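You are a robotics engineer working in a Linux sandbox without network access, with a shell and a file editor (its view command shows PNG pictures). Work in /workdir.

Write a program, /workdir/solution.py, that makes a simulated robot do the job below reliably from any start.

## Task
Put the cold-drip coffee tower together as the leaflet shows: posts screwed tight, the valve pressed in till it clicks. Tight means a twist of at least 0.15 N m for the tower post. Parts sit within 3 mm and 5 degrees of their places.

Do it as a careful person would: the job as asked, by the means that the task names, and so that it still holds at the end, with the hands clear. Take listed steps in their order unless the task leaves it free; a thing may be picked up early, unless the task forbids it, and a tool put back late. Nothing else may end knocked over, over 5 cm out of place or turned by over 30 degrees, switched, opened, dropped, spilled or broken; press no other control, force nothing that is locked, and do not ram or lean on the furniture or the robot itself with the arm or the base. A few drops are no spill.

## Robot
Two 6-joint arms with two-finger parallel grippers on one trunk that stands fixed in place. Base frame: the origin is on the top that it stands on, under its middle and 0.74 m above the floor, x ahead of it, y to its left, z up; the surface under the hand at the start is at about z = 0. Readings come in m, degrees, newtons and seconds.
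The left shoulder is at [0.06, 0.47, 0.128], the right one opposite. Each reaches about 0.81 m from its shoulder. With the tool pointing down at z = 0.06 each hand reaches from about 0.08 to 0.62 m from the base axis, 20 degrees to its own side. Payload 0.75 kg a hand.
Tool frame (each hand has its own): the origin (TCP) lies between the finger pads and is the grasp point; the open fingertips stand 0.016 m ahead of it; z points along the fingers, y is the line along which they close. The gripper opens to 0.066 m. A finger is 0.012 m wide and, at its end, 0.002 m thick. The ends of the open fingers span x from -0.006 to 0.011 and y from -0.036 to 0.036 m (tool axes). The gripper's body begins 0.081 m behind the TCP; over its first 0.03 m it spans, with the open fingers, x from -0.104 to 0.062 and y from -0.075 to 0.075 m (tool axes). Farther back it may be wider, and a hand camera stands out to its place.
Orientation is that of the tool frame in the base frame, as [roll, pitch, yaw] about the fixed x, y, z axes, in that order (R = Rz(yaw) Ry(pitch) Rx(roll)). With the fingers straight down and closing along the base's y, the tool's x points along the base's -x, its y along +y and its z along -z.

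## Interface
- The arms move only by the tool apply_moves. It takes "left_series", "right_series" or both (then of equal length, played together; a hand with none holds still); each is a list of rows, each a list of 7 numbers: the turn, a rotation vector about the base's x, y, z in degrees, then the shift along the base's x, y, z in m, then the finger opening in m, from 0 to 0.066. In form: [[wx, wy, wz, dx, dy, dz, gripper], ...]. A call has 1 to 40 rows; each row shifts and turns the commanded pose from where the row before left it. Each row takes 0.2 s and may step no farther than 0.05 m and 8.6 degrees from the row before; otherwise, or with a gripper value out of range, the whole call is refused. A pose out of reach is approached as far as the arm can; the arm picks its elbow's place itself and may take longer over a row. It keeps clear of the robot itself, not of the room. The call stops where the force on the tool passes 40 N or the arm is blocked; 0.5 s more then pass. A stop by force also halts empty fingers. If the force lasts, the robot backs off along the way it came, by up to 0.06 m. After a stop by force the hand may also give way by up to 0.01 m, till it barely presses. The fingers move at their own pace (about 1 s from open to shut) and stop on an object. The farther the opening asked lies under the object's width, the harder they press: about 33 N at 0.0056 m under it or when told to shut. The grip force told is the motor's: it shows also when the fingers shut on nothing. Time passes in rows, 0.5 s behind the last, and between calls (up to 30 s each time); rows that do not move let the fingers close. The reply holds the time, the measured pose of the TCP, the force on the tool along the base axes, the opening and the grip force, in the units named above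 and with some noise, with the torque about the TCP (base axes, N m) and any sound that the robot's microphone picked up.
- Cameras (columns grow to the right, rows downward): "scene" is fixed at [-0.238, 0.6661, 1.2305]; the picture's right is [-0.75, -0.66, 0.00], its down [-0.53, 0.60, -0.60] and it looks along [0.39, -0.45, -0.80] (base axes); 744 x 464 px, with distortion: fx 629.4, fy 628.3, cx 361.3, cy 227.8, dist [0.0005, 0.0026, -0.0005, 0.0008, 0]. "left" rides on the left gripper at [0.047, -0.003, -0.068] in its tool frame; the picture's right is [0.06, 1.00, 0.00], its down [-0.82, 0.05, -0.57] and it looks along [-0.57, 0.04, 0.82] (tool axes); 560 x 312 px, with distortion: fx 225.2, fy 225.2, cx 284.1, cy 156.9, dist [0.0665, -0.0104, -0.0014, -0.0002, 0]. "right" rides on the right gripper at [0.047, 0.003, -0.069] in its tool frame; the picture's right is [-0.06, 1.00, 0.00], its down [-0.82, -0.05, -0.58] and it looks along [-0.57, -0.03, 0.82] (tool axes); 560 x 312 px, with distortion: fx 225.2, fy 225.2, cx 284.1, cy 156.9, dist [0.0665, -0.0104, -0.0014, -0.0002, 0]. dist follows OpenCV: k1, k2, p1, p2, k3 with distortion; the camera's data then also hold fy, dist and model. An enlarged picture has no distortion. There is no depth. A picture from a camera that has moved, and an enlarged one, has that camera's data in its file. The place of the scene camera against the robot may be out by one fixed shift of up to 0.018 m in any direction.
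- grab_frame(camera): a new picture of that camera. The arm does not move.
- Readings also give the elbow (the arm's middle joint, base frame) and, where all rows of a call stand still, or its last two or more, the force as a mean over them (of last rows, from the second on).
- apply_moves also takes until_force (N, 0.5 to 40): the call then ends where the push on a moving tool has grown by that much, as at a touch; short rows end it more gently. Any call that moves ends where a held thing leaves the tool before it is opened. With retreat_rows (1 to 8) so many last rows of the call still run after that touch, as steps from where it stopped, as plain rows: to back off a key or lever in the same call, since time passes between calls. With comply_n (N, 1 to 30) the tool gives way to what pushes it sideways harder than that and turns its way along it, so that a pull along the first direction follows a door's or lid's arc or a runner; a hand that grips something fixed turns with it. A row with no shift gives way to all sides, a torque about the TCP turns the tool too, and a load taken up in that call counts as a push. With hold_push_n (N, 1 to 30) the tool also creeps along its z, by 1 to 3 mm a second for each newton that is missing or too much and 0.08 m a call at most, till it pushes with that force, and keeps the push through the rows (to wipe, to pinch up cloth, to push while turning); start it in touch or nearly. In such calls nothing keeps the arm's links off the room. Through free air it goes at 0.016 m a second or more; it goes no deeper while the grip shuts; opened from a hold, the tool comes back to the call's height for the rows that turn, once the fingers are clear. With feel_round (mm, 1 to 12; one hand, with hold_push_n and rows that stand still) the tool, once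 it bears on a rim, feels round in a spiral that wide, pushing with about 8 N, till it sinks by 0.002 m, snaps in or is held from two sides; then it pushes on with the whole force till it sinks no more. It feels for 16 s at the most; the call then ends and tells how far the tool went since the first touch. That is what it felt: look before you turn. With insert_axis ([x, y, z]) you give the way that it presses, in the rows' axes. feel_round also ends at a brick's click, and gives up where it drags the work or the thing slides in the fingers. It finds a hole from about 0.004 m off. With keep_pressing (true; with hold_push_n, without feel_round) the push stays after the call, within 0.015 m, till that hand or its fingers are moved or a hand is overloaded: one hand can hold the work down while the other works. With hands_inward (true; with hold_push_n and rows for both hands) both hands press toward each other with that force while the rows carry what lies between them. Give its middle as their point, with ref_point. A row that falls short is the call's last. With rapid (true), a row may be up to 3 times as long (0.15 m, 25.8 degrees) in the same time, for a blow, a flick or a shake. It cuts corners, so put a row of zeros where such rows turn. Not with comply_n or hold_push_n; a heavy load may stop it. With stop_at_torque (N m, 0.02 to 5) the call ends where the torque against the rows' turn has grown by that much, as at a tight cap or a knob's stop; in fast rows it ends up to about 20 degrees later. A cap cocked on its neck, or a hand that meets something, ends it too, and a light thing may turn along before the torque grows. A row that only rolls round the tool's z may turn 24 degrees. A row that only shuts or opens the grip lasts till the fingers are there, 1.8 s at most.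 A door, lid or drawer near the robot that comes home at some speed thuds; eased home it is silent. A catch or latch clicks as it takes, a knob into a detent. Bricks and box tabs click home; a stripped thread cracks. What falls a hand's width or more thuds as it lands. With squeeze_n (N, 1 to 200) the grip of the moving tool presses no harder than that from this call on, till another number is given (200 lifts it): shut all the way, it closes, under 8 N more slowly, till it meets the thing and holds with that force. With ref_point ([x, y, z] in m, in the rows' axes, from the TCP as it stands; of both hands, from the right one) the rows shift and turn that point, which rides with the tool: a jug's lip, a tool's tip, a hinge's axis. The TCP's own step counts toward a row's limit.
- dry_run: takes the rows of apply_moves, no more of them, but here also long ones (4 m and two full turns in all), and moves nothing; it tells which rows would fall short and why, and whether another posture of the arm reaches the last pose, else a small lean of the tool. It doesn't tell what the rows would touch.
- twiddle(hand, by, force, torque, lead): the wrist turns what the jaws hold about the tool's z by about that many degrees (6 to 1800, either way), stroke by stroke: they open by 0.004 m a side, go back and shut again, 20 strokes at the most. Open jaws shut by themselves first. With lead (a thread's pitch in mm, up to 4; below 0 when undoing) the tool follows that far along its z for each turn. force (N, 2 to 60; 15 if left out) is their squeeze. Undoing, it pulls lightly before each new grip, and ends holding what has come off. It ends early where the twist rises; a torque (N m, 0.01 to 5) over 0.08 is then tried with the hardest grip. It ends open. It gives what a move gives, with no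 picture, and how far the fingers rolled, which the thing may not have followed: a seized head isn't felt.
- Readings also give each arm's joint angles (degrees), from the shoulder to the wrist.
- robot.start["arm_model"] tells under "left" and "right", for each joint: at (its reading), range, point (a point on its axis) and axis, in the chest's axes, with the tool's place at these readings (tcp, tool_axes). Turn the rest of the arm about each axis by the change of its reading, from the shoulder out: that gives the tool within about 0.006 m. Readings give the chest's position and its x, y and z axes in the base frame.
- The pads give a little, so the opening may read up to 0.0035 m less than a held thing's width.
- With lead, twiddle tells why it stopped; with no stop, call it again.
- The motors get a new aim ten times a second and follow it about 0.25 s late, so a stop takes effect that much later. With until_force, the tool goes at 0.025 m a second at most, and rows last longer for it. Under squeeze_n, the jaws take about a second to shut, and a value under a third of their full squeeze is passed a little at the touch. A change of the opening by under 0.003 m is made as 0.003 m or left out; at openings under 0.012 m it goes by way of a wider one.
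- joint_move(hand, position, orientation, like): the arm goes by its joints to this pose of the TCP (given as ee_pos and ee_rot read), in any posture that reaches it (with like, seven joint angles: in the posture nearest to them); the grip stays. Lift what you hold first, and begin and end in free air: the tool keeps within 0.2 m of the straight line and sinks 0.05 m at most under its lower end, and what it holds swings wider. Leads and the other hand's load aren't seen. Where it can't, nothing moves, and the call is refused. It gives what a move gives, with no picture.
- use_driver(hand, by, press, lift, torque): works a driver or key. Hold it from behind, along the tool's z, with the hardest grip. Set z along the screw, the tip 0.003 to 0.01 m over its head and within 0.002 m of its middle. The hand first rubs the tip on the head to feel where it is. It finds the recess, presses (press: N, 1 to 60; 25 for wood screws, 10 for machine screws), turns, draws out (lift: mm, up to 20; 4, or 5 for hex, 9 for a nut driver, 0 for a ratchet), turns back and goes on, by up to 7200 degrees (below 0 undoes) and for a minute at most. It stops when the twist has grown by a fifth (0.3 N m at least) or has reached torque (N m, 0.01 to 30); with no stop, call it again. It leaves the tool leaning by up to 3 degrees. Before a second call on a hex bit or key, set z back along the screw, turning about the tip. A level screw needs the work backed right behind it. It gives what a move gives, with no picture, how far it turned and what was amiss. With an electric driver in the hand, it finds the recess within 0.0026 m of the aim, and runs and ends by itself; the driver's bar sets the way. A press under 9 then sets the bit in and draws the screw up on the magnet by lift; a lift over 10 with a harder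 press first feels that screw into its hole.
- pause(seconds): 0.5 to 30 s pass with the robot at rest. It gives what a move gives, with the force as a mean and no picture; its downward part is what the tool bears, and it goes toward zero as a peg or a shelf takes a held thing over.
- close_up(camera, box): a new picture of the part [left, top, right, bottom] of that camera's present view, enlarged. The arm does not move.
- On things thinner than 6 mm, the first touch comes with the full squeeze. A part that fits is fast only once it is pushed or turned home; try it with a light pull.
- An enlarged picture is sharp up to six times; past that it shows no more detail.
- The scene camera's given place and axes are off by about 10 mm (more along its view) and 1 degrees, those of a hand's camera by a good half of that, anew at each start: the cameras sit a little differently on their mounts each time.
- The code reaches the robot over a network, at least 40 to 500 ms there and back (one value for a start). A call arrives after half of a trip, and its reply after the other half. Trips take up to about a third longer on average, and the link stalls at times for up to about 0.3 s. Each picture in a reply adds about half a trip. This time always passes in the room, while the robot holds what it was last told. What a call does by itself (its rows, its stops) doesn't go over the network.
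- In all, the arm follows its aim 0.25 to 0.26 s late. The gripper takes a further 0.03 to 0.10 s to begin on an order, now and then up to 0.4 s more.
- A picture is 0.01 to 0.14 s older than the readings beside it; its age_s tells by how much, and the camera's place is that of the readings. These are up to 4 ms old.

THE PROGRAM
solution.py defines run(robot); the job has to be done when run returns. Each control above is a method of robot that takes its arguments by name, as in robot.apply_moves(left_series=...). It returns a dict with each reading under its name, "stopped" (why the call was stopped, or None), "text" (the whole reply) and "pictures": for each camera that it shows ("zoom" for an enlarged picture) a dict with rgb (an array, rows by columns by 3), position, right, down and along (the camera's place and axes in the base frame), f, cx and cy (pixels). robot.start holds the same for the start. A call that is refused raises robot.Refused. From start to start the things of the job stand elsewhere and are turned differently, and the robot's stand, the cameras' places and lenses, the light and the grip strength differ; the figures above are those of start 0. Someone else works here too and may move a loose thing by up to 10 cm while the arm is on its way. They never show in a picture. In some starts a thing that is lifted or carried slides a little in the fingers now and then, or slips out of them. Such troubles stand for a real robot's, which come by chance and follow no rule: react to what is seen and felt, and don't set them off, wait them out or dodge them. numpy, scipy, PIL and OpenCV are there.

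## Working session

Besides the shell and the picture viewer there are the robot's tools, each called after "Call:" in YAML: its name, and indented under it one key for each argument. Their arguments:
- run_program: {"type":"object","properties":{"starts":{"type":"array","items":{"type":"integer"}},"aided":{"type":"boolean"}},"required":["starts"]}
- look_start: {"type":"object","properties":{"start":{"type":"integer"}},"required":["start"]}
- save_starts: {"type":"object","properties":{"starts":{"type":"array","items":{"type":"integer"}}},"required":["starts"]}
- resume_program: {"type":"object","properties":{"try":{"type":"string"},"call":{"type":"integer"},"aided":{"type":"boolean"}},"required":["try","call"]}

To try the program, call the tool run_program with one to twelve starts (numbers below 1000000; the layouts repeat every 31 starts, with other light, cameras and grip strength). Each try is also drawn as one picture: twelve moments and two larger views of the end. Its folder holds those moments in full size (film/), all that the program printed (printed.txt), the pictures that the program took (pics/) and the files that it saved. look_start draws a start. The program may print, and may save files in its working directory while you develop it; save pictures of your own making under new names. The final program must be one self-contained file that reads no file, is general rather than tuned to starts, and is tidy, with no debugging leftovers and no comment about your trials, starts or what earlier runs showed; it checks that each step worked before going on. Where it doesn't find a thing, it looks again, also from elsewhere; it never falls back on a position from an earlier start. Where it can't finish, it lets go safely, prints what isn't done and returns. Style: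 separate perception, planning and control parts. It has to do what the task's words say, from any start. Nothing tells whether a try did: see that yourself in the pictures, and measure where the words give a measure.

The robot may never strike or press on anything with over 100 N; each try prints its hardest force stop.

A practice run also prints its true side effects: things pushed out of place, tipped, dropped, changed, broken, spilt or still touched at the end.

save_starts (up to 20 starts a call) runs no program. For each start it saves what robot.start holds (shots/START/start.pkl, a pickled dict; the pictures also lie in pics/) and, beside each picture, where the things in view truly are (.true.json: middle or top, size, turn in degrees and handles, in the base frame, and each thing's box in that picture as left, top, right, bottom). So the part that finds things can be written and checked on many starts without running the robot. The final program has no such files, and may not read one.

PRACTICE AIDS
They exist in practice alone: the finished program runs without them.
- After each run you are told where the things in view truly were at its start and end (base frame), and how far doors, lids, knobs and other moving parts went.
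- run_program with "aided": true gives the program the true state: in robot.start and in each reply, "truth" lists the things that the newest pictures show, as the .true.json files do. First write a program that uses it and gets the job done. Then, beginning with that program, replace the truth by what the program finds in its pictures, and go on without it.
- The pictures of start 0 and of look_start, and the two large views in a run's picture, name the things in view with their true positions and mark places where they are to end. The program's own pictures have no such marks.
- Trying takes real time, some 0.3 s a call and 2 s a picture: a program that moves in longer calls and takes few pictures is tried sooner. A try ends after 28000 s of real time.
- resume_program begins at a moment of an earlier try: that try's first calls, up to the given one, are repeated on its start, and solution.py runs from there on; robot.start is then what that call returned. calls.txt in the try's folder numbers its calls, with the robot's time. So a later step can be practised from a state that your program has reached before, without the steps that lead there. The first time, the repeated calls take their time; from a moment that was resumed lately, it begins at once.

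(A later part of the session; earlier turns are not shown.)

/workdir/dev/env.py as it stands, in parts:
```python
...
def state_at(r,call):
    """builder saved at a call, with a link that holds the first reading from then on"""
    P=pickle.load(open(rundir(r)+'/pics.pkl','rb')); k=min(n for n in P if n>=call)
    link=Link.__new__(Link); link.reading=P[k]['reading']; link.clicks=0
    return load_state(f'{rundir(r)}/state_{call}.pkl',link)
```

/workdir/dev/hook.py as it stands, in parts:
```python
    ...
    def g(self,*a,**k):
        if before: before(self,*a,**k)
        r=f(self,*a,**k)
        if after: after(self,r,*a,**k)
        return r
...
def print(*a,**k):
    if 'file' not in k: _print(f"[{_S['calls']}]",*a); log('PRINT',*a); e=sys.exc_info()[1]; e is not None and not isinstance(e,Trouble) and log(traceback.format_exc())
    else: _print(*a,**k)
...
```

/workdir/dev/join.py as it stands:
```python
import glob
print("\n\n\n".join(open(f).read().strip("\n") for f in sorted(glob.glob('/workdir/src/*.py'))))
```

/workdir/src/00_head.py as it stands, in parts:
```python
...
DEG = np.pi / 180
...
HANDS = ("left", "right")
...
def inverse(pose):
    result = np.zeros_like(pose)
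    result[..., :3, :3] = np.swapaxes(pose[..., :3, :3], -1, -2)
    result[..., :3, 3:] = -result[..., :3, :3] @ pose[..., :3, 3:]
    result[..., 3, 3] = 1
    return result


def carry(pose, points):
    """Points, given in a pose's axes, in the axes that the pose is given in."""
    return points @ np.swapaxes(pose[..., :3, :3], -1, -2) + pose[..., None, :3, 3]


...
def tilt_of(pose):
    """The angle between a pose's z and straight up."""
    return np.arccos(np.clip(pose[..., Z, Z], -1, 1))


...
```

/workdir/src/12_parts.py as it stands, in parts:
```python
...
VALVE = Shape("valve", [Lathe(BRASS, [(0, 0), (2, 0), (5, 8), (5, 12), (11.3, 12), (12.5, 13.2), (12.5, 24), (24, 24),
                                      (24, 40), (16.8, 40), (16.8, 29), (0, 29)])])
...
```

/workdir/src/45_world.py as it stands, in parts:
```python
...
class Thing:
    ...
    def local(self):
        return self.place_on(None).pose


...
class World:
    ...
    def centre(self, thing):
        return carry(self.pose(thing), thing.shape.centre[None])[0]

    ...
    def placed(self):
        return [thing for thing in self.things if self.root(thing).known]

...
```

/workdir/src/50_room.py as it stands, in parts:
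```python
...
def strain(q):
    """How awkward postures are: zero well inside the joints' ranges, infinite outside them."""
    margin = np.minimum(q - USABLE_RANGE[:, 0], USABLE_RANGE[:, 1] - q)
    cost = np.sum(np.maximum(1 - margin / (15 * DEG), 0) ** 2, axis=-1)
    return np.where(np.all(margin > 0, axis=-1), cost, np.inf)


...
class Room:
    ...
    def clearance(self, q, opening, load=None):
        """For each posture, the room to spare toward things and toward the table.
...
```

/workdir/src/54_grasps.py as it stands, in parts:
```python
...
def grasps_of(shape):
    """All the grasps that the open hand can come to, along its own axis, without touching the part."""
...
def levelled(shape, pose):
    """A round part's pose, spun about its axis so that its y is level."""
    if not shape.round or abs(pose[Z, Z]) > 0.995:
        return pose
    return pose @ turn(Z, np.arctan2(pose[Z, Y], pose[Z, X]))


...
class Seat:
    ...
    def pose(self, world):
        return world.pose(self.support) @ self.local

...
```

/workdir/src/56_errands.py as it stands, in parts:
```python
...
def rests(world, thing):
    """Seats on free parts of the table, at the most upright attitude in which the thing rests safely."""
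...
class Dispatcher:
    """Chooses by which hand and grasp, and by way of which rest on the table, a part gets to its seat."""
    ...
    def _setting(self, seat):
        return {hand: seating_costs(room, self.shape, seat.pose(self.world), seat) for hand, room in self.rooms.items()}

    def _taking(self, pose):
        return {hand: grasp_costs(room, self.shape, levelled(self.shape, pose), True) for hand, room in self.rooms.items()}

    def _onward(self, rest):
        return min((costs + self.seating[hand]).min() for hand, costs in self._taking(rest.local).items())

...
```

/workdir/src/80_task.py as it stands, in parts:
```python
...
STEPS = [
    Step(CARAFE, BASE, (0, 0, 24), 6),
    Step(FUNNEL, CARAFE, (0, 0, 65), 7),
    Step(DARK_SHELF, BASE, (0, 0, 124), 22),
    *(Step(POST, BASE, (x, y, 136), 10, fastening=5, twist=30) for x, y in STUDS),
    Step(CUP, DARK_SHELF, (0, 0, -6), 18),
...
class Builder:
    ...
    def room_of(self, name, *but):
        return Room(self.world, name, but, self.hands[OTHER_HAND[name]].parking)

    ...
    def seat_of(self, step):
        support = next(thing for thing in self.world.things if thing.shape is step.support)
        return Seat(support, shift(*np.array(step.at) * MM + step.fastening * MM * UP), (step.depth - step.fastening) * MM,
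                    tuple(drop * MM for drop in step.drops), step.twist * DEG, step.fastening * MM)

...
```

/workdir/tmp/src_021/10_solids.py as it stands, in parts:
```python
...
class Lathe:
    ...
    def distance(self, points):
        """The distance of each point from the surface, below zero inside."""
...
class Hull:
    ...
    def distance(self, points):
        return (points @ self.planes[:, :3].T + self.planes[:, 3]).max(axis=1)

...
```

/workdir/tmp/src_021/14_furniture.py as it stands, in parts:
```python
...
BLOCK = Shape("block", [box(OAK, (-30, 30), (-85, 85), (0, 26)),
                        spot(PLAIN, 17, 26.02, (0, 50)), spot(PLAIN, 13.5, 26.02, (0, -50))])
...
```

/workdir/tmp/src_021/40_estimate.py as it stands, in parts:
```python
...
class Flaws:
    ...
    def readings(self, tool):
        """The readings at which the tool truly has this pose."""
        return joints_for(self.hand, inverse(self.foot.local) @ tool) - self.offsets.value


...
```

```bash
cd /workdir && cat src/70_control.py; sed -n 1,12p dev/env.py; cat dev/ed.py dev/mk.sh
```

```text
# ======================================================================================
# CONTROL
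# ======================================================================================

class Interrupted(Trouble):
    """The robot ended a move early."""


class Lag:
    """How far each joint stays behind its command: droop under weight, plus friction either way.

    A small Kalman filter per joint corrects both terms from every move in free air.
    """
    DROOP = np.array([0, -2.9, -0.9, 0, -9.0, 0]) * DEG
    FRICTION = np.array([0.15, 0.3, 0.36, 0.06, 0.1, 0.03]) * DEG
    LOADED_FRICTION = np.array([0, 1.45, 0, 0, 0, 0]) * DEG
    NOISE = 0.14 * DEG

    def __init__(self, hand):
        self.hand = hand
        self.correction = np.zeros((6, 2))
        self.spread = np.array([np.diag([0.4 * DEG, 0.3 * friction + 0.02 * DEG]) ** 2 for friction in self.FRICTION])

    def at(self, q, sides):
        levers = gravity_levers(link_poses(self.hand, q))
        friction = self.FRICTION + self.LOADED_FRICTION * np.abs(levers) + self.correction[:, 1]
        return self.DROOP * levers + self.correction[:, 0] + sides * np.maximum(friction, 0)

    def learn(self, q, sides, aim, travel):
        self.spread[:, 0, 0] += (0.07 * DEG) ** 2 + (0.1 * DEG) ** 2 * min(travel / (10 * DEG), 9)
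        self.spread[:, 1, 1] += (0.03 * self.FRICTION) ** 2
        weights = np.stack([np.ones(6), sides], axis=1)
        pull = np.einsum("jab,jb->ja", self.spread, weights)
        gain = pull / (np.sum(pull * weights, axis=1) + self.NOISE ** 2)[:, None]
        self.correction += gain * np.clip(aim - q - self.at(q, sides), -DEG, DEG)[:, None]
        self.spread -= gain[:, :, None] * pull[:, None, :]


class Arm:
    """Moves one arm along paths of joint readings, and works its gripper."""
    REVERSAL = 0.04 * DEG

    def __init__(self, link, hand):
        self.link, self.hand = link, hand
        self.lag = Lag(hand)
        self.sides = np.zeros(6)
        self.grip = FULLY_OPEN
        self.aim = self.q

    @property
    def q(self):
        return self.link.joints(self.hand)

    @property
    def opening(self):
        return self.link.opening(self.hand)

    @property
    def push(self):
        """The force with which the tool presses down; the joints' friction adds up to 5 N."""
        return self.link.reading[self.hand + "_force"][Z]

    @property
    def twist(self):
        """The torque with which the wrist rolls forward."""
        return -self.link.tool(self.hand)[:3, Z] @ self.link.reading[self.hand + "_ft_torque"]

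    def take_over(self):
        """Gives the arm one absolute command, so that its commanded pose is known from here on."""
        aim = self.q + self.lag.at(self.q, 0)
        tool = tool_pose(self.hand, aim)
        angles = Rotation.from_matrix(tool[:3, :3]).as_euler("xyz", degrees=True)
        self.link.call("joint_move", hand=self.hand, position=tool[:3, 3].tolist(), orientation=angles.tolist())
        self.aim, self.sides = aim, np.zeros(6)

    def follow(self, legs, speed, free=True):
        """Moves along each leg's waypoints, easing at its end. A move that may touch something is not `free`."""
        q = start = self.q
        aims = []
        for leg in legs:
            for target in self._timed(np.vstack([q, leg]), speed):
                self.sides = np.clip(self.sides + (target - q) / self.REVERSAL, -1, 1)
                aims.append(target + self.lag.at(target, self.sides))
                q = target
        self.command(aims + aims[-1:])
        if free:
            self.lag.learn(self.q, self.sides, self.aim, np.abs(q - start)[:WRIST_ROLL].max())

    def strain_toward(self, q):
        """Moves the aim on by a small step, without easing off first."""
        self.command([q + self.lag.at(q, self.sides)] * 2)

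    def roll(self, angle):
        """Turns the wrist alone, which may go faster than other turns."""
        count = int(abs(angle) / (20 * DEG)) + 1
        shares = np.minimum(np.arange(1, count + 2) / count, 1)
        self.command(self.aim + np.outer(shares * angle, np.eye(6)[WRIST_ROLL]), row_turn=21 * DEG)

        """Works the fingers, with the joints' springs slack so that the arm leans on nothing."""
        self.grip, self.sides = float(np.clip(opening, 0, FULLY_OPEN)), np.zeros(6)
        self.command([self.q + self.lag.at(self.q, self.sides)] * 3)

    def command(self, aims, row_turn=8.5 * DEG):
        """Sends one row for each aim."""
        aims = np.clip(aims, JOINT_RANGE[:, 0] + 1.5 * DEG, JOINT_RANGE[:, 1] - 0.5 * DEG)
        tools = tool_pose(self.hand, np.vstack([self.aim, aims]))
        rows = []
        for before, after in zip(tools, tools[1:]):
            step = nudge_between(before, after) * (not np.array_equal(before, after))
            count = int(max(length(step[:3]) / 0.049, length(step[3:]) / row_turn)) + 1
            rows += [[*(step[3:] / DEG / count).tolist(), *(step[:3] / count).tolist(), self.grip]] * count
        self.aim = aims[-1]
        for first in range(0, len(rows), 40):
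            reply = self.link.call("apply_moves", **{self.hand + "_series": rows[first:first + 40]})
            if reply["stopped"] or "out of reach" in reply["text"]:
                self.aim, self.sides = self.q, np.zeros(6)
                raise Interrupted(reply["stopped"] or "a pose was out of reach")

    def _timed(self, path, speed):
        """The path cut into rows of 0.2 s, starting and ending gently."""
        fine = np.vstack([path[:1]] + [np.linspace(a, b, int(np.abs(b - a).max() / (4 * DEG)) + 2)[1:]
                                       for a, b in zip(path, path[1:])])
        tools = tool_pose(self.hand, fine)
        steps = np.array([nudge_between(a, b) for a, b in zip(tools, tools[1:])])
        travel = np.max([length(steps[:, :3]), 0.3 * length(steps[:, 3:]),
                         0.25 * np.abs(np.diff(fine, axis=0)).max(axis=1)], axis=0)
        reached = np.concatenate([[0], np.cumsum(travel + 1e-9)])
        count = int(reached[-1] / (0.2 * speed)) + 1
        count += min(count - 1, 3)
        pace = np.minimum(np.minimum(np.arange(count), np.arange(count)[::-1]) + 1, 4)
        marks = reached[-1] * np.cumsum(pace) / pace.sum()
        return np.stack([np.interp(marks, reached, joint) for joint in fine.T], axis=1)


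class Link:
    """The connection to the robot; it keeps the newest readings."""

    def __init__(self, robot):
        self.robot, self.reading = robot, robot.start
        self.clicks = 0

    def call(self, control, **arguments):
        try:
            reply = getattr(self.robot, control)(**arguments)
        except self.robot.Refused as refusal:
            raise Trouble(f"{control} was refused: {refusal}") from refusal
        if "clock" in reply:
            self.reading = reply
            self.clicks += bool(re.search("heard:.*(snap|click)", reply["text"]))
        return reply

    def close_up(self, camera, box):
        return self.call("close_up", camera=camera, box=box)["pictures"]["zoom"]

    def opening(self, hand):
        return self.reading[hand + "_gripper_width"]

    def tool(self, hand):
        rotation = Rotation.from_euler("xyz", self.reading[hand + "_ee_rot"], degrees=True)
        return frame(rotation.as_matrix(), self.reading[hand + "_ee_pos"])

    def joints(self, hand):
        """The joint angles, worked out from the tool's pose, which is read more finely."""
        mirror = np.array([-1, 1, 1, -1, 1, -1]) if hand == "left" else 1
        coarse = np.delete(self.reading[hand + "_joint angles"], 2) * DEG * mirror
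        fine = joints_for(hand, self.tool(hand))
        return fine if np.all(np.abs(fine - coarse) < DEG) else coarse


import os; os.environ["OMP_NUM_THREADS"]=os.environ["OPENBLAS_NUM_THREADS"]="1"
import sys,pickle,glob,time,os
for _f in sorted(glob.glob('/workdir/src/*.py')): exec(compile(open(_f).read(),_f,'exec'))
np.set_printoptions(precision=2,suppress=True,linewidth=170)
NAMES={'coffee tower base':BASE,'coffee carafe':CARAFE,'carafe funnel':FUNNEL,'dark tower shelf':DARK_SHELF,'pale tower shelf':PALE_SHELF,'grounds cup':CUP,'filter stone':STONE,'sprinkler dish':DISH,'water flask':FLASK,'flask lid':LID,'tower post':POST,'drip valve':VALVE}
def truth_pose(t):
    s=NAMES[t['name']]; return shift(*t['centre'])@turn(Z,t['yaw']*DEG)@shift(*-s.centre)
def cam_pose(c):
    U,_,V=np.linalg.svd(np.stack([c['right'],c['down'],c['along']],1)); return frame(U@V,c['position'])
def overlay(view,items,k=2,blockers=(),gap=4):
    im=cv2.resize(view.rgb[:,:,::-1],None,fx=k,fy=k,interpolation=cv2.INTER_CUBIC) if k!=1 else view.rgb[:,:,::-1].copy()
    for it in items:
def sub(f,a,b):
    f='/workdir/'+f; s=open(f).read(); assert s.count(a)==1,(f,s.count(a),a); open(f,'w').write(s.replace(a,b))
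def cut(f,a,b,new):
    """replace from the start of a up to (not including) b"""
    f='/workdir/'+f; s=open(f).read(); i=s.index(a); j=s.index(b,i+1) if b else len(s); open(f,'w').write(s[:i]+new+s[j:])
#!/bin/bash
# mk.sh [extra dev files...] : development build; mk.sh final : clean build
cd /workdir
if [ "$1" = final ]; then python3 dev/join.py > solution.py; else (python3 dev/join.py; cat dev/hook.py "$@") > solution.py; fi
python3 -m py_compile solution.py && wc -l solution.py
```

```bash
cd /workdir && cat > tmp/t.py <<'E'
exec(open('/workdir/dev/env.py').read())
b=state_at('024_start5',575); w=b.world
for t in w.placed(): print(t.shape.name, w.centre(t)*1000, round(tilt_of(w.pose(t))/DEG), t.seated)
step=STEPS[10]; print(step.shape.name)
v=[t for t in w.things if t.shape is VALVE][0]
print(w.pose(v)[:3,2], np.arctan2(w.pose(w.things[0])[1,0],w.pose(w.things[0])[0,0])/DEG)
seat=b.seat_of(step)
d=Dispatcher(w,{n:b.room_of(n,v) for n in HANDS},VALVE,seat)
G=grasps_of(VALVE)
tk=d._taking(w.pose(v))
for h in HANDS:
    print(h,'take',[(G[k].lean,G[k].yaw,round(tk[h][k],1)) for k in np.argsort(tk[h])[:8] if np.isfinite(tk[h][k])])
    print(h,'seat',sorted({(G[k].lean,round(d.seating[h][k],1)) for k in range(len(G)) if np.isfinite(d.seating[h][k])}))
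print(sorted({g.lean for g in G}))
for r in rests(w,v): print(r.local[:2,3], r.local[:3,2], round(d._onward(r),1), {h:round((tk[h]+c).min(),1) for h,c in d._setting(r).items()})
E
python3 tmp/t.py; ls runs/024_start5/
```

```text
base [203.94 -35.03  73.07] 0 False
leaflet [651.04 326.6  132.52] 0 False
rack [365.4  336.22   6.03] 0 False
block [ 472.43 -232.3    13.01] 0 False
carafe [217.22 -33.95  60.26] 0 True
funnel [217.86 -35.01  99.76] 0 True
dark shelf [192.02 -36.89 130.67] 0 True
post [156.06 -42.83 185.95] 0 True
post [205.81  38.   185.78] 0 True
post [ 228.55 -104.05  186.02] 1 True
cup [216.15 -34.06 155.59] 0 True
filter stone [216.54 -33.76 161.74] 1 True
sprinkler dish [216.16 -33.92 195.77] 0 True
pale shelf [192.49 -37.22 228.42] 0 True
valve [ 421.81 -192.91   15.07] 48 False
flask [ 542.03 -163.13   42.5 ] 28 False
lid [ 197.44 -292.89   14.11] 0 False
valve
[-0.37 -0.64  0.67] 99.11322667074172
left take []
left seat [(-70, np.float64(3.8)), (-60, np.float64(3.0)), (-50, np.float64(2.4)), (-40, np.float64(1.9)), (-30, np.float64(1.4)), (-20, np.float64(1.1)), (20, np.float64(1.2)), (30, np.float64(1.7)), (40, np.float64(2.2)), (50, np.float64(2.8)), (60, np.float64(3.4)), (70, np.float64(4.2))]
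right take []
right seat [(-70, np.float64(3.8)), (-60, np.float64(3.0)), (-50, np.float64(2.4)), (-40, np.float64(1.9)), (-30, np.float64(1.4)), (-20, np.float64(1.1)), (-10, np.float64(0.8)), (0, np.float64(0.8)), (10, np.float64(0.8)), (20, np.float64(1.2)), (30, np.float64(1.7)), (40, np.float64(2.2)), (50, np.float64(2.8)), (60, np.float64(3.4)), (70, np.float64(4.4))]
[-170, -160, -150, -140, -130, -120, -110, -100, -90, -80, -70, -60, -50, -40, -30, -20, -10, 0, 10, 20, 30, 40, 50, 60, 70, 80, 90, 100, 110, 120, 130, 140, 150, 160, 170, 180]
[0.36 0.  ] [0.74 0.   0.68] 2.0 {'left': np.float64(inf), 'right': np.float64(inf)}
[ 0.37 -0.01] [0.13 0.73 0.68] 1.6 {'left': np.float64(inf), 'right': np.float64(inf)}
[ 0.38 -0.01] [-0.69  0.25  0.68] 1.7 {'left': np.float64(inf), 'right': np.float64(inf)}
[0.38 0.01] [-0.37 -0.64  0.68] 2.0 {'left': np.float64(inf), 'right': np.float64(inf)}
[0.36 0.01] [ 0.56 -0.47  0.68] 1.5 {'left': np.float64(inf), 'right': np.float64(inf)}
[0.34 0.1 ] [0.74 0.   0.68] 1.6 {'left': np.float64(inf), 'right': np.float64(inf)}
[0.35 0.09] [0.13 0.73 0.68] 1.6 {'left': np.float64(inf), 'right': np.float64(inf)}
[0.36 0.09] [-0.69  0.25  0.68] 1.6 {'left': np.float64(inf), 'right': np.float64(inf)}
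[0.36 0.11] [-0.37 -0.64  0.68] 1.6 {'left': np.float64(inf), 'right': np.float64(inf)}
[0.34 0.11] [ 0.56 -0.47  0.68] 1.9 {'left': np.float64(inf), 'right': np.float64(inf)}
[0.44 0.08] [0.74 0.   0.68] 2.1 {'left': np.float64(inf), 'right': np.float64(inf)}
[0.45 0.07] [0.13 0.73 0.68] 1.6 {'left': np.float64(inf), 'right': np.float64(inf)}
[0.46 0.07] [-0.69  0.25  0.68] 1.6 {'left': np.float64(inf), 'right': np.float64(inf)}
[0.46 0.09] [-0.37 -0.64  0.68] 1.6 {'left': np.float64(inf), 'right': np.float64(inf)}
[0.44 0.09] [ 0.56 -0.47  0.68] 2.8 {'left': np.float64(inf), 'right': np.float64(inf)}
[ 0.46 -0.02] [0.74 0.   0.68] 3.1 {'left': np.float64(inf), 'right': np.float64(inf)}
[ 0.47 -0.03] [0.13 0.73 0.68] 1.6 {'left': np.float64(inf), 'right': np.float64(inf)}
[ 0.48 -0.03] [-0.69  0.25  0.68] 1.6 {'left': np.float64(inf), 'right': np.float64(inf)}
[ 0.48 -0.01] [-0.37 -0.64  0.68] 1.5 {'left': np.float64(inf), 'right': np.float64(inf)}
[ 0.46 -0.01] [ 0.56 -0.47  0.68] 2.2 {'left': np.float64(inf), 'right': np.float64(inf)}
[0.22 0.16] [0.74 0.   0.68] 1.6 {'left': np.float64(inf), 'right': np.float64(inf)}
[0.23 0.15] [0.13 0.73 0.68] 1.6 {'left': np.float64(inf), 'right': np.float64(inf)}
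[0.24 0.15] [-0.69  0.25  0.68] 1.6 {'left': np.float64(inf), 'right': np.float64(inf)}
[0.24 0.17] [-0.37 -0.64  0.68] 2.0 {'left': np.float64(inf), 'right': np.float64(inf)}
[0.22 0.17] [ 0.56 -0.47  0.68] 2.1 {'left': np.float64(inf), 'right': np.float64(inf)}
calls.txt
film
film.png
log.txt
pics
pics.pkl
printed.txt
rec.pkl
solution.py
state_142.pkl
state_175.pkl
state_241.pkl
state_273.pkl
state_33.pkl
state_342.pkl
state_372.pkl
state_445.pkl
state_478.pkl
state_515.pkl
state_542.pkl
state_575.pkl
state_581.pkl
state_585.pkl
state_589.pkl
state_593.pkl
state_597.pkl
state_601.pkl
state_605.pkl
state_66.pkl
state_96.pkl
v010_left.jpg
v012_left.jpg
v014_left.jpg
v016_left.jpg
v018_left.jpg
v020_left.jpg
v023_right.jpg
v025_right.jpg
v027_right.jpg
v029_right.jpg
v031_right.jpg
v033_right.jpg
v037_left.jpg
v040_left.jpg
v049_left.jpg
v051_left.jpg
v054_left.jpg
v055_scene.jpg
v062_left.jpg
v065_left.jpg
v066_scene.jpg
v069_left.jpg
v072_left.jpg
v077_left.jpg
v079_left.jpg
v082_left.jpg
v083_scene.jpg
v092_left.jpg
v095_left.jpg
v096_scene.jpg
v099_left.jpg
v101_left.jpg
v107_left.jpg
v109_left.jpg
v111_left.jpg
v112_scene.jpg
v121_left.jpg
v124_left.jpg
v126_right.jpg
v128_scene.jpg
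v138_left.jpg
v141_left.jpg
v142_scene.jpg
v146_right.jpg
v149_right.jpg
v158_right.jpg
v160_right.jpg
v162_right.jpg
v163_scene.jpg
v170_right.jpg
v174_right.jpg
v175_scene.jpg
v178_right.jpg
v180_right.jpg
v185_right.jpg
v193_right.jpg
v201_right.jpg
v209_right.jpg
v217_right.jpg
v229_right.jpg
v240_right.jpg
v241_scene.jpg
v244_right.jpg
v246_right.jpg
v255_right.jpg
v257_right.jpg
v259_right.jpg
v260_scene.jpg
v268_right.jpg
v272_right.jpg
v273_scene.jpg
v277_left.jpg
v280_left.jpg
v285_left.jpg
v294_left.jpg
v302_left.jpg
v310_left.jpg
v318_left.jpg
v330_left.jpg
v341_left.jpg
v342_scene.jpg
v346_right.jpg
v349_right.jpg
v355_right.jpg
v357_right.jpg
v360_right.jpg
v361_scene.jpg
v367_right.jpg
v371_right.jpg
v372_scene.jpg
v375_right.jpg
v377_right.jpg
v383_right.jpg
v391_right.jpg
v399_right.jpg
v411_right.jpg
v421_right.jpg
v433_right.jpg
v444_right.jpg
v445_scene.jpg
v448_right.jpg
v452_right.jpg
v457_right.jpg
v459_right.jpg
v462_right.jpg
v463_scene.jpg
v474_right.jpg
v477_right.jpg
v478_scene.jpg
v481_right.jpg
v483_right.jpg
v489_right.jpg
v491_right.jpg
v494_right.jpg
v495_scene.jpg
v511_right.jpg
v514_right.jpg
v515_scene.jpg
v518_right.jpg
v520_right.jpg
v525_right.jpg
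v527_right.jpg
v530_right.jpg
v531_scene.jpg
v538_right.jpg
v541_right.jpg
v542_scene.jpg
v546_left.jpg
v549_left.jpg
v556_left.jpg
v558_left.jpg
v560_left.jpg
v561_scene.jpg
v571_left.jpg
v574_left.jpg
v575_scene.jpg
v581_scene.jpg
v585_scene.jpg
v589_scene.jpg
v593_scene.jpg
v597_scene.jpg
v601_scene.jpg
v605_scene.jpg
v609_scene.jpg
```

```bash
cd /workdir && cat src/14_furniture.py src/22_robot_shapes.py; python3 - <<'E'
import cv2,glob
im=cv2.imread('/workdir/runs/024_start5/v585_scene.jpg'); print(im.shape); cv2.imwrite('/workdir/tmp/a.png',cv2.resize(im,None,fx=.7,fy=.7,interpolation=cv2.INTER_AREA))
E
```

```text
def printed(material, xs, heights, layer):
    """A patch on the leaflet's leaning face."""
    corners = [(x, -97 + 0.574 * z - lift, z) for x in xs for z in heights for lift in (0.1 * layer, 0)]
    return Hull(material, corners, painted=True)


LEAFLET = Shape("leaflet", [
    Hull(PLAIN, [(x, y, z) for x in (-210, 210) for y, z in ((-97, 0), (55, 265), (58, 263), (-93, 0))]),
    printed(BLACK, (92, 190), (14, 73), 1), printed(MAPLE, (96, 186), (25, 49), 2),
    printed(PLAIN, (121, 161), (14, 73), 3)], BLACK)
RACK = Shape("rack", [box(OAK, (-130, 130), (-57, 57), (0, 4)),
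                      *(box(OAK, (x - 23, x + 23), (y - 4.5, y + 4.5), (4, 12))
                        for x, y in ((102, 0), (43, -46), (43, 46), (-40, 0), (-97, -46), (-97, 46)))])
BLOCK = Shape("block", [box(OAK, (-30, 30), (-85, 85), (0, 26)),
                        spot(PLAIN, 17, 26.02, (0, 50)), spot(PLAIN, 13.5, 26.02, (0, -50))])
WORK_AREA = np.array([[-0.04, -0.56], [0.74, 0.54]])


@functools.lru_cache(maxsize=64)
def finger_ends(opening):
    """The front parts of both fingers, in the tool's axes, at an opening given in millimetres."""
    corners = np.array([(8, 0, 16), (8, 1.75, 16), (-2, 0, 16), (-2, 1.75, 16),
                        (18.8, 2, -40), (18.8, 26.9, -40), (-22.6, 5.7, -40), (-22.6, 26.9, -40)])
    return Shape("fingers", [Hull(BLACK, (corners + [0, opening / 2, 0]) * [1, side, 1]) for side in (1, -1)])


@functools.lru_cache(maxsize=64)
def finger_roots(opening):
    section = ((19, -39), (32, -52), (32, -66), (20, -81), (-22, -39), (-29, -60), (-22, -81))
    corners = np.array([(x, opening / 2 + y, z) for x, z in section for y in (3, 27 if z > -40 else 34)])
    return Shape("finger roots", [Hull(BLACK, corners * [1, side, 1]) for side in (1, -1)])


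def fingers(opening):
    millimetres = round(opening / MM, 1)
    return finger_ends(millimetres), finger_roots(millimetres)


GRIPPER_BODY = Shape("gripper", [
    box(BLACK, (-29, 29), (-75, 75), (-108, -81)), box(BLACK, (-28, 28), (-25, 25), (-150, -108)),
    box(BLACK, (-105, -28), (-32, 32), (-135, -85)), box(BLACK, (28, 64), (-12, 12), (-95, -66))])
# The links behind the gripper, each in the axes that `link_poses` gives it.
LINKS = [
    Shape("turret", [Lathe(BLACK, [(0, -128), (66, -128), (66, -55), (50, -45), (50, 20), (0, 20)])]),
    Shape("upper arm", [box(BLACK, (-22, 22), (-55, 55), (-20, 70)), box(BLACK, (-12, 12), (-22, 22), (70, 235)),
                        box(BLACK, (-22, 78), (-55, 55), (235, 322))]),
    Shape("forearm", [box(BLACK, (-18, 60), (-55, 55), (-20, 20)), box(BLACK, (60, 200), (-24, 24), (-24, 20))]),
    Shape("wrist motors", [box(BLACK, (-100, 15), (-38, 38), (-20, 20))]),
    Shape("wrist", [box(BLACK, (-18, 70), (-28, 28), (-18, 55))])]
ARM_FOOT = Shape("arm foot", [Lathe(BLACK, [(0, 0), (108, 0), (108, 12), (0, 12)]),
                              box(BLACK, (-200, -50), (-55, 55), (0, 55))])
TRUNK = Shape("trunk", [
    Lathe(PLAIN, [(0, 0), (52, 0), (52, 35), (42, 40), (42, 75), (25, 125), (0, 125)]),
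    Hull(PLAIN, [(35 - 0.34 * z + x, y, z) for z in (100, 700) for x, y in ((-22, 0), (22, 0), (0, -22), (0, 22))])])
FIXTURES = [(TRUNK, np.eye(4)), *((ARM_FOOT, shift(x, y)) for x, y, _ in SHOULDERS.values())]


def arm_shapes(links, opening):
    """An arm's shapes with their poses; the fingers come last."""
    return [*zip(LINKS, links), *((shape, links[-1]) for shape in (GRIPPER_BODY, *fingers(opening)))]
(902, 1235, 3)
```

View /workdir/tmp/a.png

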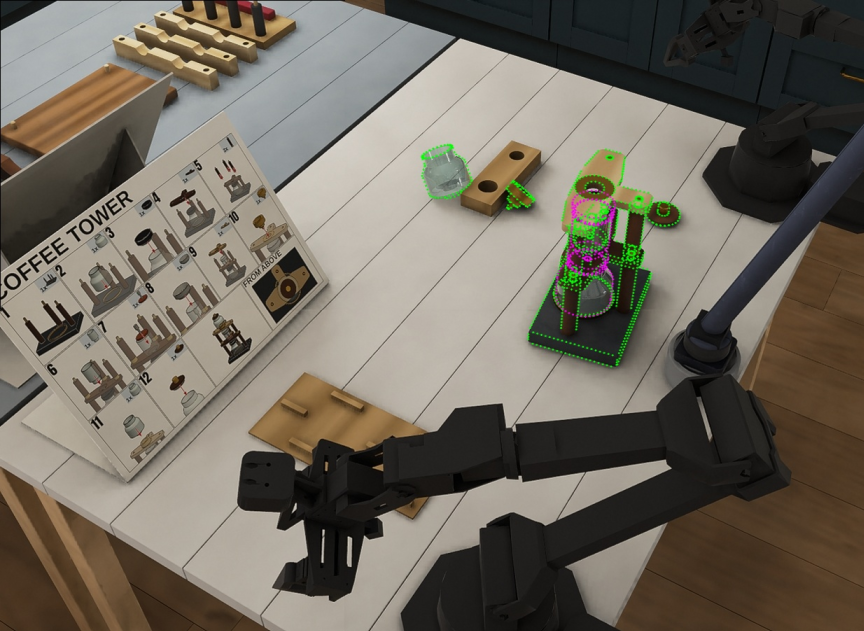

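```bash
cd /workdir && cat > tmp/t.py <<'E'
exec(open('/workdir/dev/env.py').read())
b=state_at('024_start5',575); w=b.world
v=[t for t in w.things if t.shape is VALVE][0]; bl=[t for t in w.things if t.shape is BLOCK][0]
print('gap to block',BLOCK.distance(carry(inverse(w.pose(bl))@w.pose(v),VALVE.skin)).min()*1000, 'block yaw',np.arctan2(w.pose(bl)[1,0],w.pose(bl)[0,0])/DEG)
G=grasps_of(VALVE); P=levelled(VALVE,w.pose(v))
for h in HANDS:
  for name,room in (('all',b.room_of(h,v)),('noblock',b.room_of(h,v,bl))):
    out=[]
    for g in G:
        T=(P@g.tool)[None]
        slant=np.arccos(-T[0,2,2])/DEG
        if slant<75 and abs(T[0,2,1])<0.3:
            q=room.flaws.readings(T)
            if np.isfinite(strain(q))[0]:
                a,c=room.clearance(q,g.opening); out.append((g.lean,g.yaw,round(slant),round(a[0]*1000,1),round(c[0]*1000,1)))
    print(h,name,sorted(out,key=lambda o:-min(o[3:]))[:8])
import json
for f in sorted(glob.glob('/workdir/shots/5/pics/*scene.true.json'))[:1]:
    for t in json.load(open(f)):
        if any(k in t['name'] for k in ('valve','flask','block','stand','holder')): print({k:t[k] for k in t if k!='box'})
E
python3 tmp/t.py; cd runs/024_start5; python3 - <<'E'
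import cv2,numpy as np
ims=[cv2.imread(f'v0{n}_right.jpg') for n in (23,29)]
cv2.imwrite('/workdir/tmp/a.png',np.vstack(ims))
E
```

```text
gap to block -0.2142515002296827 block yaw -179.90367884551418
left all []
left noblock []
right all [(-50, 15, 12, np.float64(-2.9), np.float64(10.9)), (50, 195, 12, np.float64(-3.0), np.float64(10.8)), (40, 195, 13, np.float64(-3.1), np.float64(10.7)), (-40, 15, 13, np.float64(-3.3), np.float64(10.5)), (-60, 15, 17, np.float64(-3.4), np.float64(10.4)), (30, 195, 20, np.float64(-3.6), np.float64(10.2)), (-70, 15, 26, np.float64(-3.8), np.float64(10.0)), (20, 195, 29, np.float64(-3.9), np.float64(9.9))]
right noblock [(-50, 0, 2, np.float64(38.0), np.float64(17.2)), (50, 180, 2, np.float64(35.9), np.float64(17.1)), (40, 180, 8, np.float64(40.0), np.float64(16.8)), (-60, 0, 12, np.float64(26.8), np.float64(16.6)), (-40, 0, 8, np.float64(40.0), np.float64(16.6)), (30, 180, 18, np.float64(40.0), np.float64(16.4)), (60, 180, 12, np.float64(24.4), np.float64(16.2)), (20, 180, 28, np.float64(40.0), np.float64(16.0))]Traceback (most recent call last):
  File "/workdir/tmp/t.py", line 20, in <module>
    if any(k in t['name'] for k in ('valve','flask','block','stand','holder')): print({k:t[k] for k in t if k!='box'})
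       ~~~^^^^^^^^^^^^^^^^^^^^^^^^^^^^^^^^^^^^^^^^^^^^^^^^^^^^^^^^^^^^^^^^^^^^
  File "/workdir/tmp/t.py", line 20, in <genexpr>
    if any(k in t['name'] for k in ('valve','flask','block','stand','holder')): print({k:t[k] for k in t if k!='box'})
                ~^^^^^^^^
TypeError: string indices must be integers, not 'str'
```

View /workdir/tmp/a.png

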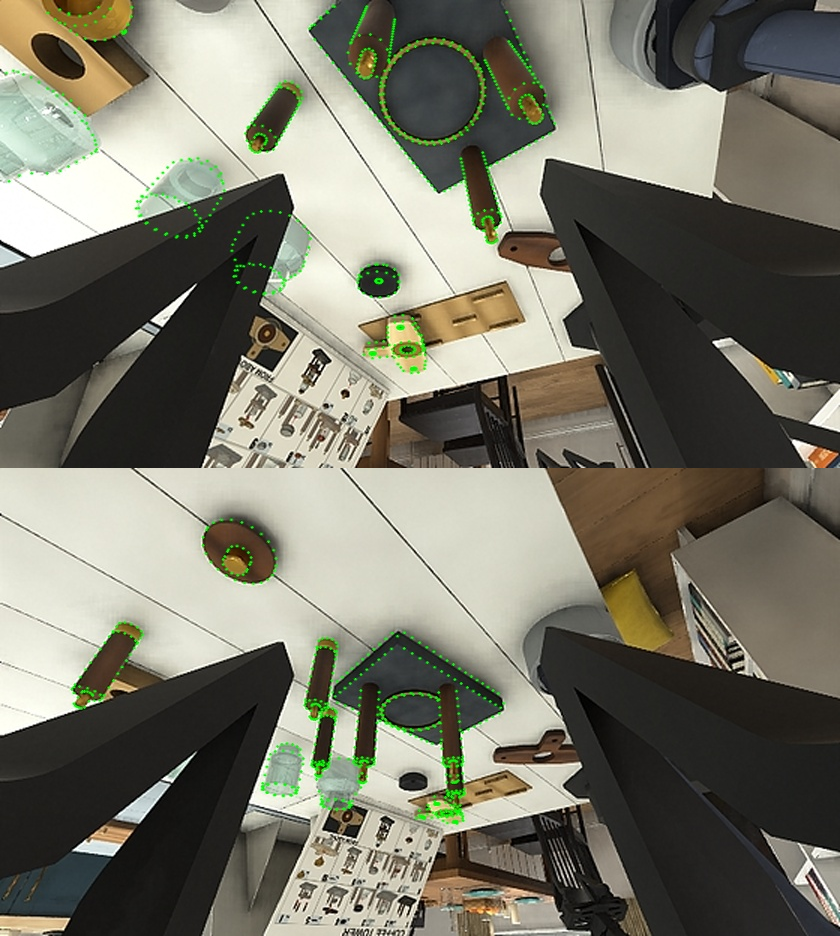

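```bash
cd /workdir && python3 - <<'E'
import json,glob
for n in range(20):
    fs=sorted(glob.glob(f'/workdir/shots/{n}/pics/*scene.true.json'))
    if not fs: continue
    d=json.load(open(fs[0])); L=d['things'] if 'things' in d else d
    if n==0: print(type(d),list(d)[:5]); print({t['name'] for t in L})
    print(n,[(t['name'][-5:],[round(x*1000) for x in t['centre']],t.get('tilt'),t.get('yaw')) for t in L if t['name'] in('drip valve','water flask')])
E
```

```text
<class 'dict'> ['time_s', 'things']
{'filter stone', 'carafe funnel', 'pale tower shelf', 'sprinkler dish', 'dark tower shelf', 'coffee tower base', 'water flask', 'flask lid', 'tower post', 'drip valve', 'grounds cup', 'leaflet', 'coffee carafe'}
0 [('flask', [219, -476, 40], 0, -95.0), ('valve', [403, -62, 20], 0, 23.0)]
1 [('flask', [292, -395, 40], 0, 123.0), ('valve', [527, -406, 20], 0, -52.0)]
2 [('flask', [524, -197, 42], 26, -120.0), ('valve', [390, 33, 20], 0, 139.0)]
3 [('flask', [147, -304, 40], 0, -57.0), ('valve', [341, -217, 20], 0, -119.0)]
4 [('flask', [162, -50, 40], 0, -112.0), ('valve', [497, -4, 20], 0, -131.0)]
5 [('flask', [523, -160, 42], 26, -28.0), ('valve', [404, -191, 15], 48, -100.0)]
6 [('flask', [383, -150, 40], 0, -139.0), ('valve', [438, -413, 20], 0, 27.0)]
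7 [('flask', [456, -23, 40], 0, -24.0), ('valve', [230, -40, 20], 0, -16.0)]
8 [('flask', [524, -32, 40], 0, 2.0), ('valve', [587, -354, 20], 0, -96.0)]
9 [('flask', [481, -289, 40], 0, 180.0), ('valve', [9, -195, 20], 0, -171.0)]
10 [('flask', [550, 54, 40], 0, -86.0), ('valve', [660, -241, 20], 0, -122.0)]
11 [('flask', [343, -119, 42], 26, -144.0), ('valve', [487, -199, 20], 0, -82.0)]
12 [('flask', [329, -131, 40], 0, 53.0), ('valve', [516, -233, 20], 0, 34.0)]
13 [('flask', [232, -397, 40], 0, -36.0), ('valve', [648, -202, 20], 0, 24.0)]
14 [('flask', [498, -212, 40], 0, -59.0), ('valve', [606, -209, 20], 0, 130.0)]
15 [('flask', [320, -317, 40], 0, 69.0), ('valve', [460, 1, 20], 0, 116.0)]
16 [('flask', [456, -167, 42], 23, -64.0), ('valve', [535, -325, 20], 0, 19.0)]
17 [('flask', [374, -181, 40], 0, 24.0), ('valve', [362, -469, 20], 0, 3.0)]
18 [('flask', [522, -12, 40], 0, -157.0), ('valve', [543, -374, 20], 0, 103.0)]
19 [('flask', [189, -150, 40], 0, 53.0), ('valve', [399, -517, 20], 0, 61.0)]
```

```bash
cd /workdir && grep -h -E "  screw " runs/02[34]*/log.txt | sed 's/.*screw//' | awk '{print $7, $5, $11}' | sort -n | uniq -c | awk '{printf "%s x lean %s pinch %s sweep %s; ", $1,$2,$3,$4}'; echo; grep -n -E "  screw |MOVED coffee tower" runs/024_start12/log.txt | cut -c1-170 | head -20; awk '/  screw .* lean 45/{f=1} f&&/swing/{print; n++} n>44{exit}' runs/024_start12/log.txt | sed 's/ \+/ /g' | cut -c1-170
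```

```text
1 x lean 0 pinch 26 sweep 325; 1 x lean 0 pinch 50 sweep 330; 9 x lean 0 pinch 74 sweep 325; 19 x lean 0 pinch 74 sweep 330; 1 x lean 15 pinch 50 sweep 140; 1 x lean 15 pinch 50 sweep 150; 1 x lean 25 pinch 50 sweep 140; 1 x lean 25 pinch 50 sweep 160; 1 x lean 45 pinch 50 sweep 115; 
233:[152 294s 285]   screw left entry 30 pinch 50 lean 45 back 55 sweep 115
315:[232 462s 415] MOVED coffee tower base [418.  32.  73.] -> [422.  35.  73.] tilt 0 yaw 160.0
331:[243 485s 434] MOVED coffee tower base [422.  35.  73.] -> [428.  38.  73.] tilt 0 yaw 157.0
345:[252 505s 453] MOVED coffee tower base [428.  38.  73.] -> [431.  40.  73.] tilt 0 yaw 155.0
388:[289 582s 528] MOVED coffee tower base [431.  40.  73.] -> [434.  41.  73.] tilt 0 yaw 154.0
554:[410 835s 729]   screw left entry 10 pinch 74 lean 0 back 165 sweep 330
[161 314s 295] swing 55 twist 0.032 base [(0.418, 0.032, 162.0)] F [-5.9, 11.7, -3.9] off [-1.7 -0.2 52.5]
[169 327s 306] swing -110 twist 0.026 base [(0.418, 0.032, 162.0)] F [-9.7, 4.2, 0.0] off [ 0.3 0.1 55.9]
[170 328s 308] swing -5 twist 0.097 base [(0.418, 0.032, 162.0)] F [-9.3, 4.8, -0.8] off [ 0.5 -0.3 56.2]
[172 335s 311] swing 115 twist -0.071 base [(0.418, 0.032, 162.0)] F [-6.5, 11.9, -3.4] off [-1.1 0.4 60.5]
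[176 344s 320] swing -110 twist 0.058 base [(0.418, 0.032, 162.0)] F [-7.7, 3.3, 0.7] off [ 1.1 0. 48.7]
[177 345s 321] swing -5 twist 0.034 base [(0.418, 0.032, 162.0)] F [-8.6, 4.1, -0.6] off [ 1.2 -0. 48.8]
[179 352s 325] swing 115 twist 0.001 base [(0.418, 0.032, 162.0)] F [-6.1, 11.2, -2.9] off [-1.5 2.5 45.9]
[187 366s 336] swing -110 twist 0.064 base [(0.418, 0.032, 162.0)] F [-8.0, 3.9, 0.1] off [ 0.6 1.5 48.3]
[188 367s 337] swing -5 twist 0.085 base [(0.418, 0.032, 162.0)] F [-8.0, 1.6, 1.7] off [ 0.9 1.5 48.4]
[190 374s 341] swing 115 twist 0.005 base [(0.418, 0.032, 162.0)] F [-6.0, 11.0, -3.2] off [-3.2 1. 44.9]
[196 385s 350] swing -110 twist -0.044 base [(0.419, 0.032, 162.0)] F [-9.8, 6.3, -0.6] off [-0.1 -0.5 51.2]
[197 386s 352] swing -5 twist 0.186 base [(0.419, 0.032, 162.0)] F [-9.8, 4.9, -0.8] off [-0.2 -0.8 51.4]
[199 393s 356] swing 115 twist -0.022 base [(0.419, 0.032, 162.0)] F [-5.9, 11.8, -3.1] off [-2.3 0.1 50. ]
[205 405s 366] swing -110 twist 0.077 base [(0.419, 0.033, 162.0)] F [-12.1, 9.1, 0.0] off [ 0.7 1.4 46.4]
[206 406s 368] swing -5 twist 0.170 base [(0.419, 0.033, 162.0)] F [-9.5, 4.4, 0.5] off [ 0.8 1.3 46.9]
[208 413s 372] swing 115 twist -0.010 base [(0.419, 0.033, 162.0)] F [-6.0, 10.8, -3.4] off [-3.2 1.4 44.6]
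[216 426s 383] swing -110 twist 0.021 base [(0.419, 0.033, 162.0)] F [-8.8, 3.8, 0.3] off [ 0.6 0.4 50.7]
[217 428s 385] swing -5 twist 0.214 base [(0.419, 0.033, 162.0)] F [-8.8, 4.6, 0.1] off [ 0.6 -0.1 51. ]
[219 435s 389] swing 115 twist 0.034 base [(0.419, 0.033, 162.0)] F [-6.5, 11.8, -4.0] off [-3. 1.1 46.1]
[223 443s 398] swing -110 twist 0.059 base [(0.419, 0.033, 162.0)] F [-4.1, 0.8, -0.1] off [ 0.9 0.9 47.8]
[224 444s 400] swing -5 twist 0.082 base [(0.419, 0.033, 162.0)] F [-10.8, 6.4, -0.4] off [ 0.9 0.6 48.2]
[226 451s 404] swing 115 twist 0.054 base [(0.419, 0.033, 162.0)] F [-5.9, 10.7, -3.1] off [-3.8 0.5 44. ]
[232 462s 415] swing -110 twist 0.085 base [(0.422, 0.035, 160.0)] F [-5.7, 1.6, 0.0] off [ 3.2 -0.7 49.4]
[233 464s 417] swing -5 twist 0.245 base [(0.422, 0.035, 160.0)] F [-9.3, 5.0, 0.4] off [ 3.6 -0.8 49.4]
[235 471s 421] swing 115 twist -0.029 base [(0.422, 0.035, 160.0)] F [-5.5, 11.4, -3.9] off [-2.7 1.7 50.5]
[243 485s 434] swing -110 twist 0.162 base [(0.428, 0.038, 157.0)] F [0.2, -1.1, -0.4] off [ 6.3 2.7 49.4]
[244 486s 436] swing -5 twist 0.261 base [(0.428, 0.038, 157.0)] F [-12.2, 6.7, 0.1] off [ 6.9 2.4 49.6]
[246 494s 442] swing 115 twist 0.007 base [(0.428, 0.038, 157.0)] F [-5.8, 10.1, -2.1] off [-8.1 5.6 49.5]
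[252 505s 453] swing -110 twist 0.157 base [(0.431, 0.04, 155.0)] F [-9.2, 5.1, -0.1] off [ 4.5 0.8 51.7]
[253 507s 456] swing -5 twist 0.259 base [(0.431, 0.04, 155.0)] F [-2.9, 1.8, 5.9] off [ 5.8 -0.3 52.2]
[255 514s 461] swing 115 twist -0.044 base [(0.431, 0.04, 155.0)] F [-4.4, 8.3, -2.2] off [-3.5 5. 54.7]
[261 525s 472] swing -110 twist 0.087 base [(0.432, 0.04, 155.0)] F [-9.6, 3.9, 0.0] off [ 1.8 0.8 49.2]
[262 526s 474] swing -5 twist 0.221 base [(0.432, 0.04, 155.0)] F [-9.5, 4.1, 0.6] off [ 2.7 -0. 49.9]
[264 533s 478] swing 115 twist 0.033 base [(0.432, 0.04, 155.0)] F [-2.4, 3.9, 1.2] off [-3.5 3.8 47.6]
[268 542s 488] swing -105 twist 0.125 base [(0.432, 0.04, 154.0)] F [-8.1, 5.0, 0.3] off [ 1.9 0.6 48.8]
[269 544s 491] swing -10 twist 0.305 base [(0.432, 0.04, 154.0)] F [-7.7, 3.4, -1.7] off [ 3. -0.4 49.6]
[271 551s 495] swing 115 twist -0.022 base [(0.432, 0.04, 154.0)] F [-1.2, 2.5, 1.3] off [-2.5 5.2 43.6]
[275 556s 499] swing -15 twist -0.046 base [(0.432, 0.04, 154.0)] F [4.2, -9.1, 0.5] off [ 0.8 -0.3 51.4]
[276 558s 501] swing -15 twist 0.001 base [(0.433, 0.041, 154.0)] F [1.4, -4.8, 1.4] off [ 0.9 -0.2 51.4]
[277 560s 504] swing -15 twist 0.079 base [(0.433, 0.041, 154.0)] F [1.8, -3.7, -0.3] off [ 1. -0.5 51.2]
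[278 562s 508] swing -15 twist 0.202 base [(0.433, 0.041, 154.0)] F [-11.5, 8.8, 0.2] off [ 1.7 -1. 51.4]
[279 564s 511] swing -15 twist 0.111 base [(0.433, 0.041, 154.0)] F [-9.9, 6.7, 0.3] off [ 2.4 -3.1 51.3]
[280 566s 512] swing -0 twist 0.085 base [(0.433, 0.041, 154.0)] F [-13.5, 10.2, 0.7] off [ 2.5 -3.2 51.2]
[282 571s 516] swing 75 twist -0.009 base [(0.433, 0.041, 154.0)] F [-4.4, 9.2, -2.7] off [ 3.9 3.6 53.4]
[286 577s 521] swing -15 twist 0.167 base [(0.433, 0.041, 154.0)] F [7.2, -12.6, 1.5] off [ 1.2 -0.3 48.8]
```

```bash
cd /workdir && sed -n '233,470p' runs/024_start12/log.txt | grep -E "shot|CHECK|takes|STATE|PRINT|LOSE" | sed 's/ \+/ /g; s/ [0-9]*s [0-9]*\]/]/' | cut -c1-210
```

```text
[155] shot left f437 0.1s post:Y 0.83/0.95/2, valve:Y 0.94/1.00/3, lid:Y 0.84/1.00/2 | err[-3.1 -5. -0. ] tilt 0.8/0
[157] shot left f420 0.1s post:Y 0.82/0.98/2, valve:Y 0.95/1.00/1, lid:Y 0.89/1.00/1 | err[-2.5 -5.4 -0.1] tilt 0.6/0
[162] shot left f231 0.0s post:Y 0.89/1.00/6 | err[-3.2 -4.4 0.5] tilt 0.3/0
[173] shot left f236 0.0s post:Y 0.92/0.92/1 | err[-3.9 -4.4 1.3] tilt 0.3/0
[180] shot left f231 0.0s post:Y 0.87/0.95/8 | err[-3.4 -4.4 0.6] tilt 0.1/0
[191] shot left f231 0.0s post:Y 0.93/0.95/1 | err[-2.8 -4.2 -0.1] tilt 0.1/0
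[200] shot left f231 0.0s post:Y 0.86/1.00/0 | err[-2.7 -4. 0.8] tilt 0.2/0
[209] shot left f231 0.0s post:Y 0.85/0.94/1 | err[-3.7 -4.1 0.4] tilt 0.1/0
[220] shot left f231 0.0s post:Y 0.87/0.95/0 | err[-3.6 -5. 0.1] tilt 0.1/0
[227] shot left f231 0.0s post:Y 0.80/0.95/1 | err[-3.7 -4.9 0.3] tilt 0.1/0
[236] shot left f231 0.0s post:Y 0.85/1.00/4 | err[-4.5 -4.5 0.1] tilt 0.1/0
[247] shot left f238 0.0s post:Y 0.79/0.95/9 | err[-4.5 -5.1 0.7] tilt 0.0/0
[256] shot left f231 0.0s post:Y 0.83/0.97/5 | err[-4.7 -5.1 0.5] tilt 0.1/0
[265] shot left f231 0.0s post:Y 0.86/1.00/0 | err[-5.4 -3.8 0.3] tilt 0.1/0
[272] shot left f231 0.0s post:Y 0.86/0.95/2 | err[-4.1 -4.1 0.5] tilt 0.1/0
[283] shot left f231 0.0s post:Y 0.91/0.93/0 | err[-4.6 -4.4 0.5] tilt 0.1/0
[292] shot left f231 0.0s post:Y 0.91/0.95/0 | err[-4.3 -4.3 0.7] tilt 0.1/0
[304] shot left f410 0.1s post:Y 0.82/0.97/1, valve:Y 0.96/1.00/2, lid:Y 0.91/1.00/1 | err[-3.6 -4.4 0.8] tilt 0.5/0
[305] shot scene f3735 0.0s dark s:? 0.15/0.29, valve:Y 0.98/0.32/5 | err[-3.6 -4.4 0.8] tilt 0.5/0
[305] takes True [ 0.3 0.3 -4.2] [ 0.4 0.4 -0. ] drop 0
[305] CHECK post True [ 0.3 0.3 -4.2] [ 0.4 0.4 -0. ]
[305] STATE step 4 post
[309] shot right f477 0.1s post:Y 0.91/0.68/0, post:Y 0.91/0.88/2, filter:Y 0.84/1.00/16 | err[-4.1 -4.5 0. ] tilt 0.0/0
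[313] shot right f436 0.1s post:Y 0.86/0.72/0, post:Y 0.97/0.52/10, filter:Y 0.83/0.85/4 | err[-4.2 -4.4 -0. ] tilt 0.0/0
[320] shot right f288 0.1s post:Y 0.79/0.62/1, post:? 1.00/0.20, filter:Y 0.85/1.00/2 | err[-5.1 -4.7 -0.3] tilt 1.3/1
[322] shot right f286 0.1s post:Y 0.79/0.62/1 | err[-4. -4.4 0.3] tilt 1.2/2
[325] shot right f286 0.1s post:Y 0.81/0.62/0, pale s:? 0.85/0.08 | err[-4.4 -4.6 1.1] tilt 0.2/1
[326] shot scene f2563 0.3s base:N 0.68/0.65/394, post:Y 0.90/0.87/11, dark s:N 0.25/0.70, post:Y 0.76/0.39/10, funnel:? 0.22/0.30, carafe:? 0.56/0.13, flask:Y 0.81/0.94/18 | err[-4.7 -4.1 0.1] tilt 0.4/1
[337] shot right f286 0.1s post:Y 0.75/0.62/0, pale s:? 0.89/0.09 | err[-4.4 -4.1 0.7] tilt 1.3/0
[337] takes True [-1. -0.9 -4.2] [-1.1 0.7 -0. ] drop 0.0
[341] shot right f476 0.1s post:? 0.30/0.49, pale s:Y 0.94/1.00/3 | err[-141. 39.8 2.5] tilt 0.0/0
[342] shot scene f3688 0.4s post:N 0.44/0.81, base:? 0.23/0.32, dark s:N 0.76/0.77/377, post:Y 0.71/0.48/13, funnel:? 0.17/0.29, carafe:? 0.40/0.13, flask:? 0.81/0.42/52 | err[-141.2 39.9 2.5] tilt 0.0/0
[342] takes False [ -4.8 -9.3 -15.7] [-0.8 -0.9 -0. ] drop 0
[345] shot left f733 0.3s base:? 0.18/0.19, dark s:? 0.18/0.53, post:? 0.64/0.17, post:N 0.27/0.90, funnel:? 0.01/0.21, carafe:? 0.19/0.11, flask:Y 0.91/0.45/12 |
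[345] takes False [ 22.3 -35.4 -29.2] [-25. -16.8 -0. ] drop 0
[347] shot left f1152 0.2s base:? 0.40/0.04, dark s:? 0.21/0.26, post:N 0.15/1.00 |
[347] takes False [ 14.9 -32.1 -25.6] [-23. -20.1 -0. ] drop 0
[350] shot right f977 0.2s pale s:? 0.90/0.15, post:N 0.20/0.91 |
[350] takes False [ 12. -24.4 -50.4] [-13.2 -8.9 -0. ] drop 0
```

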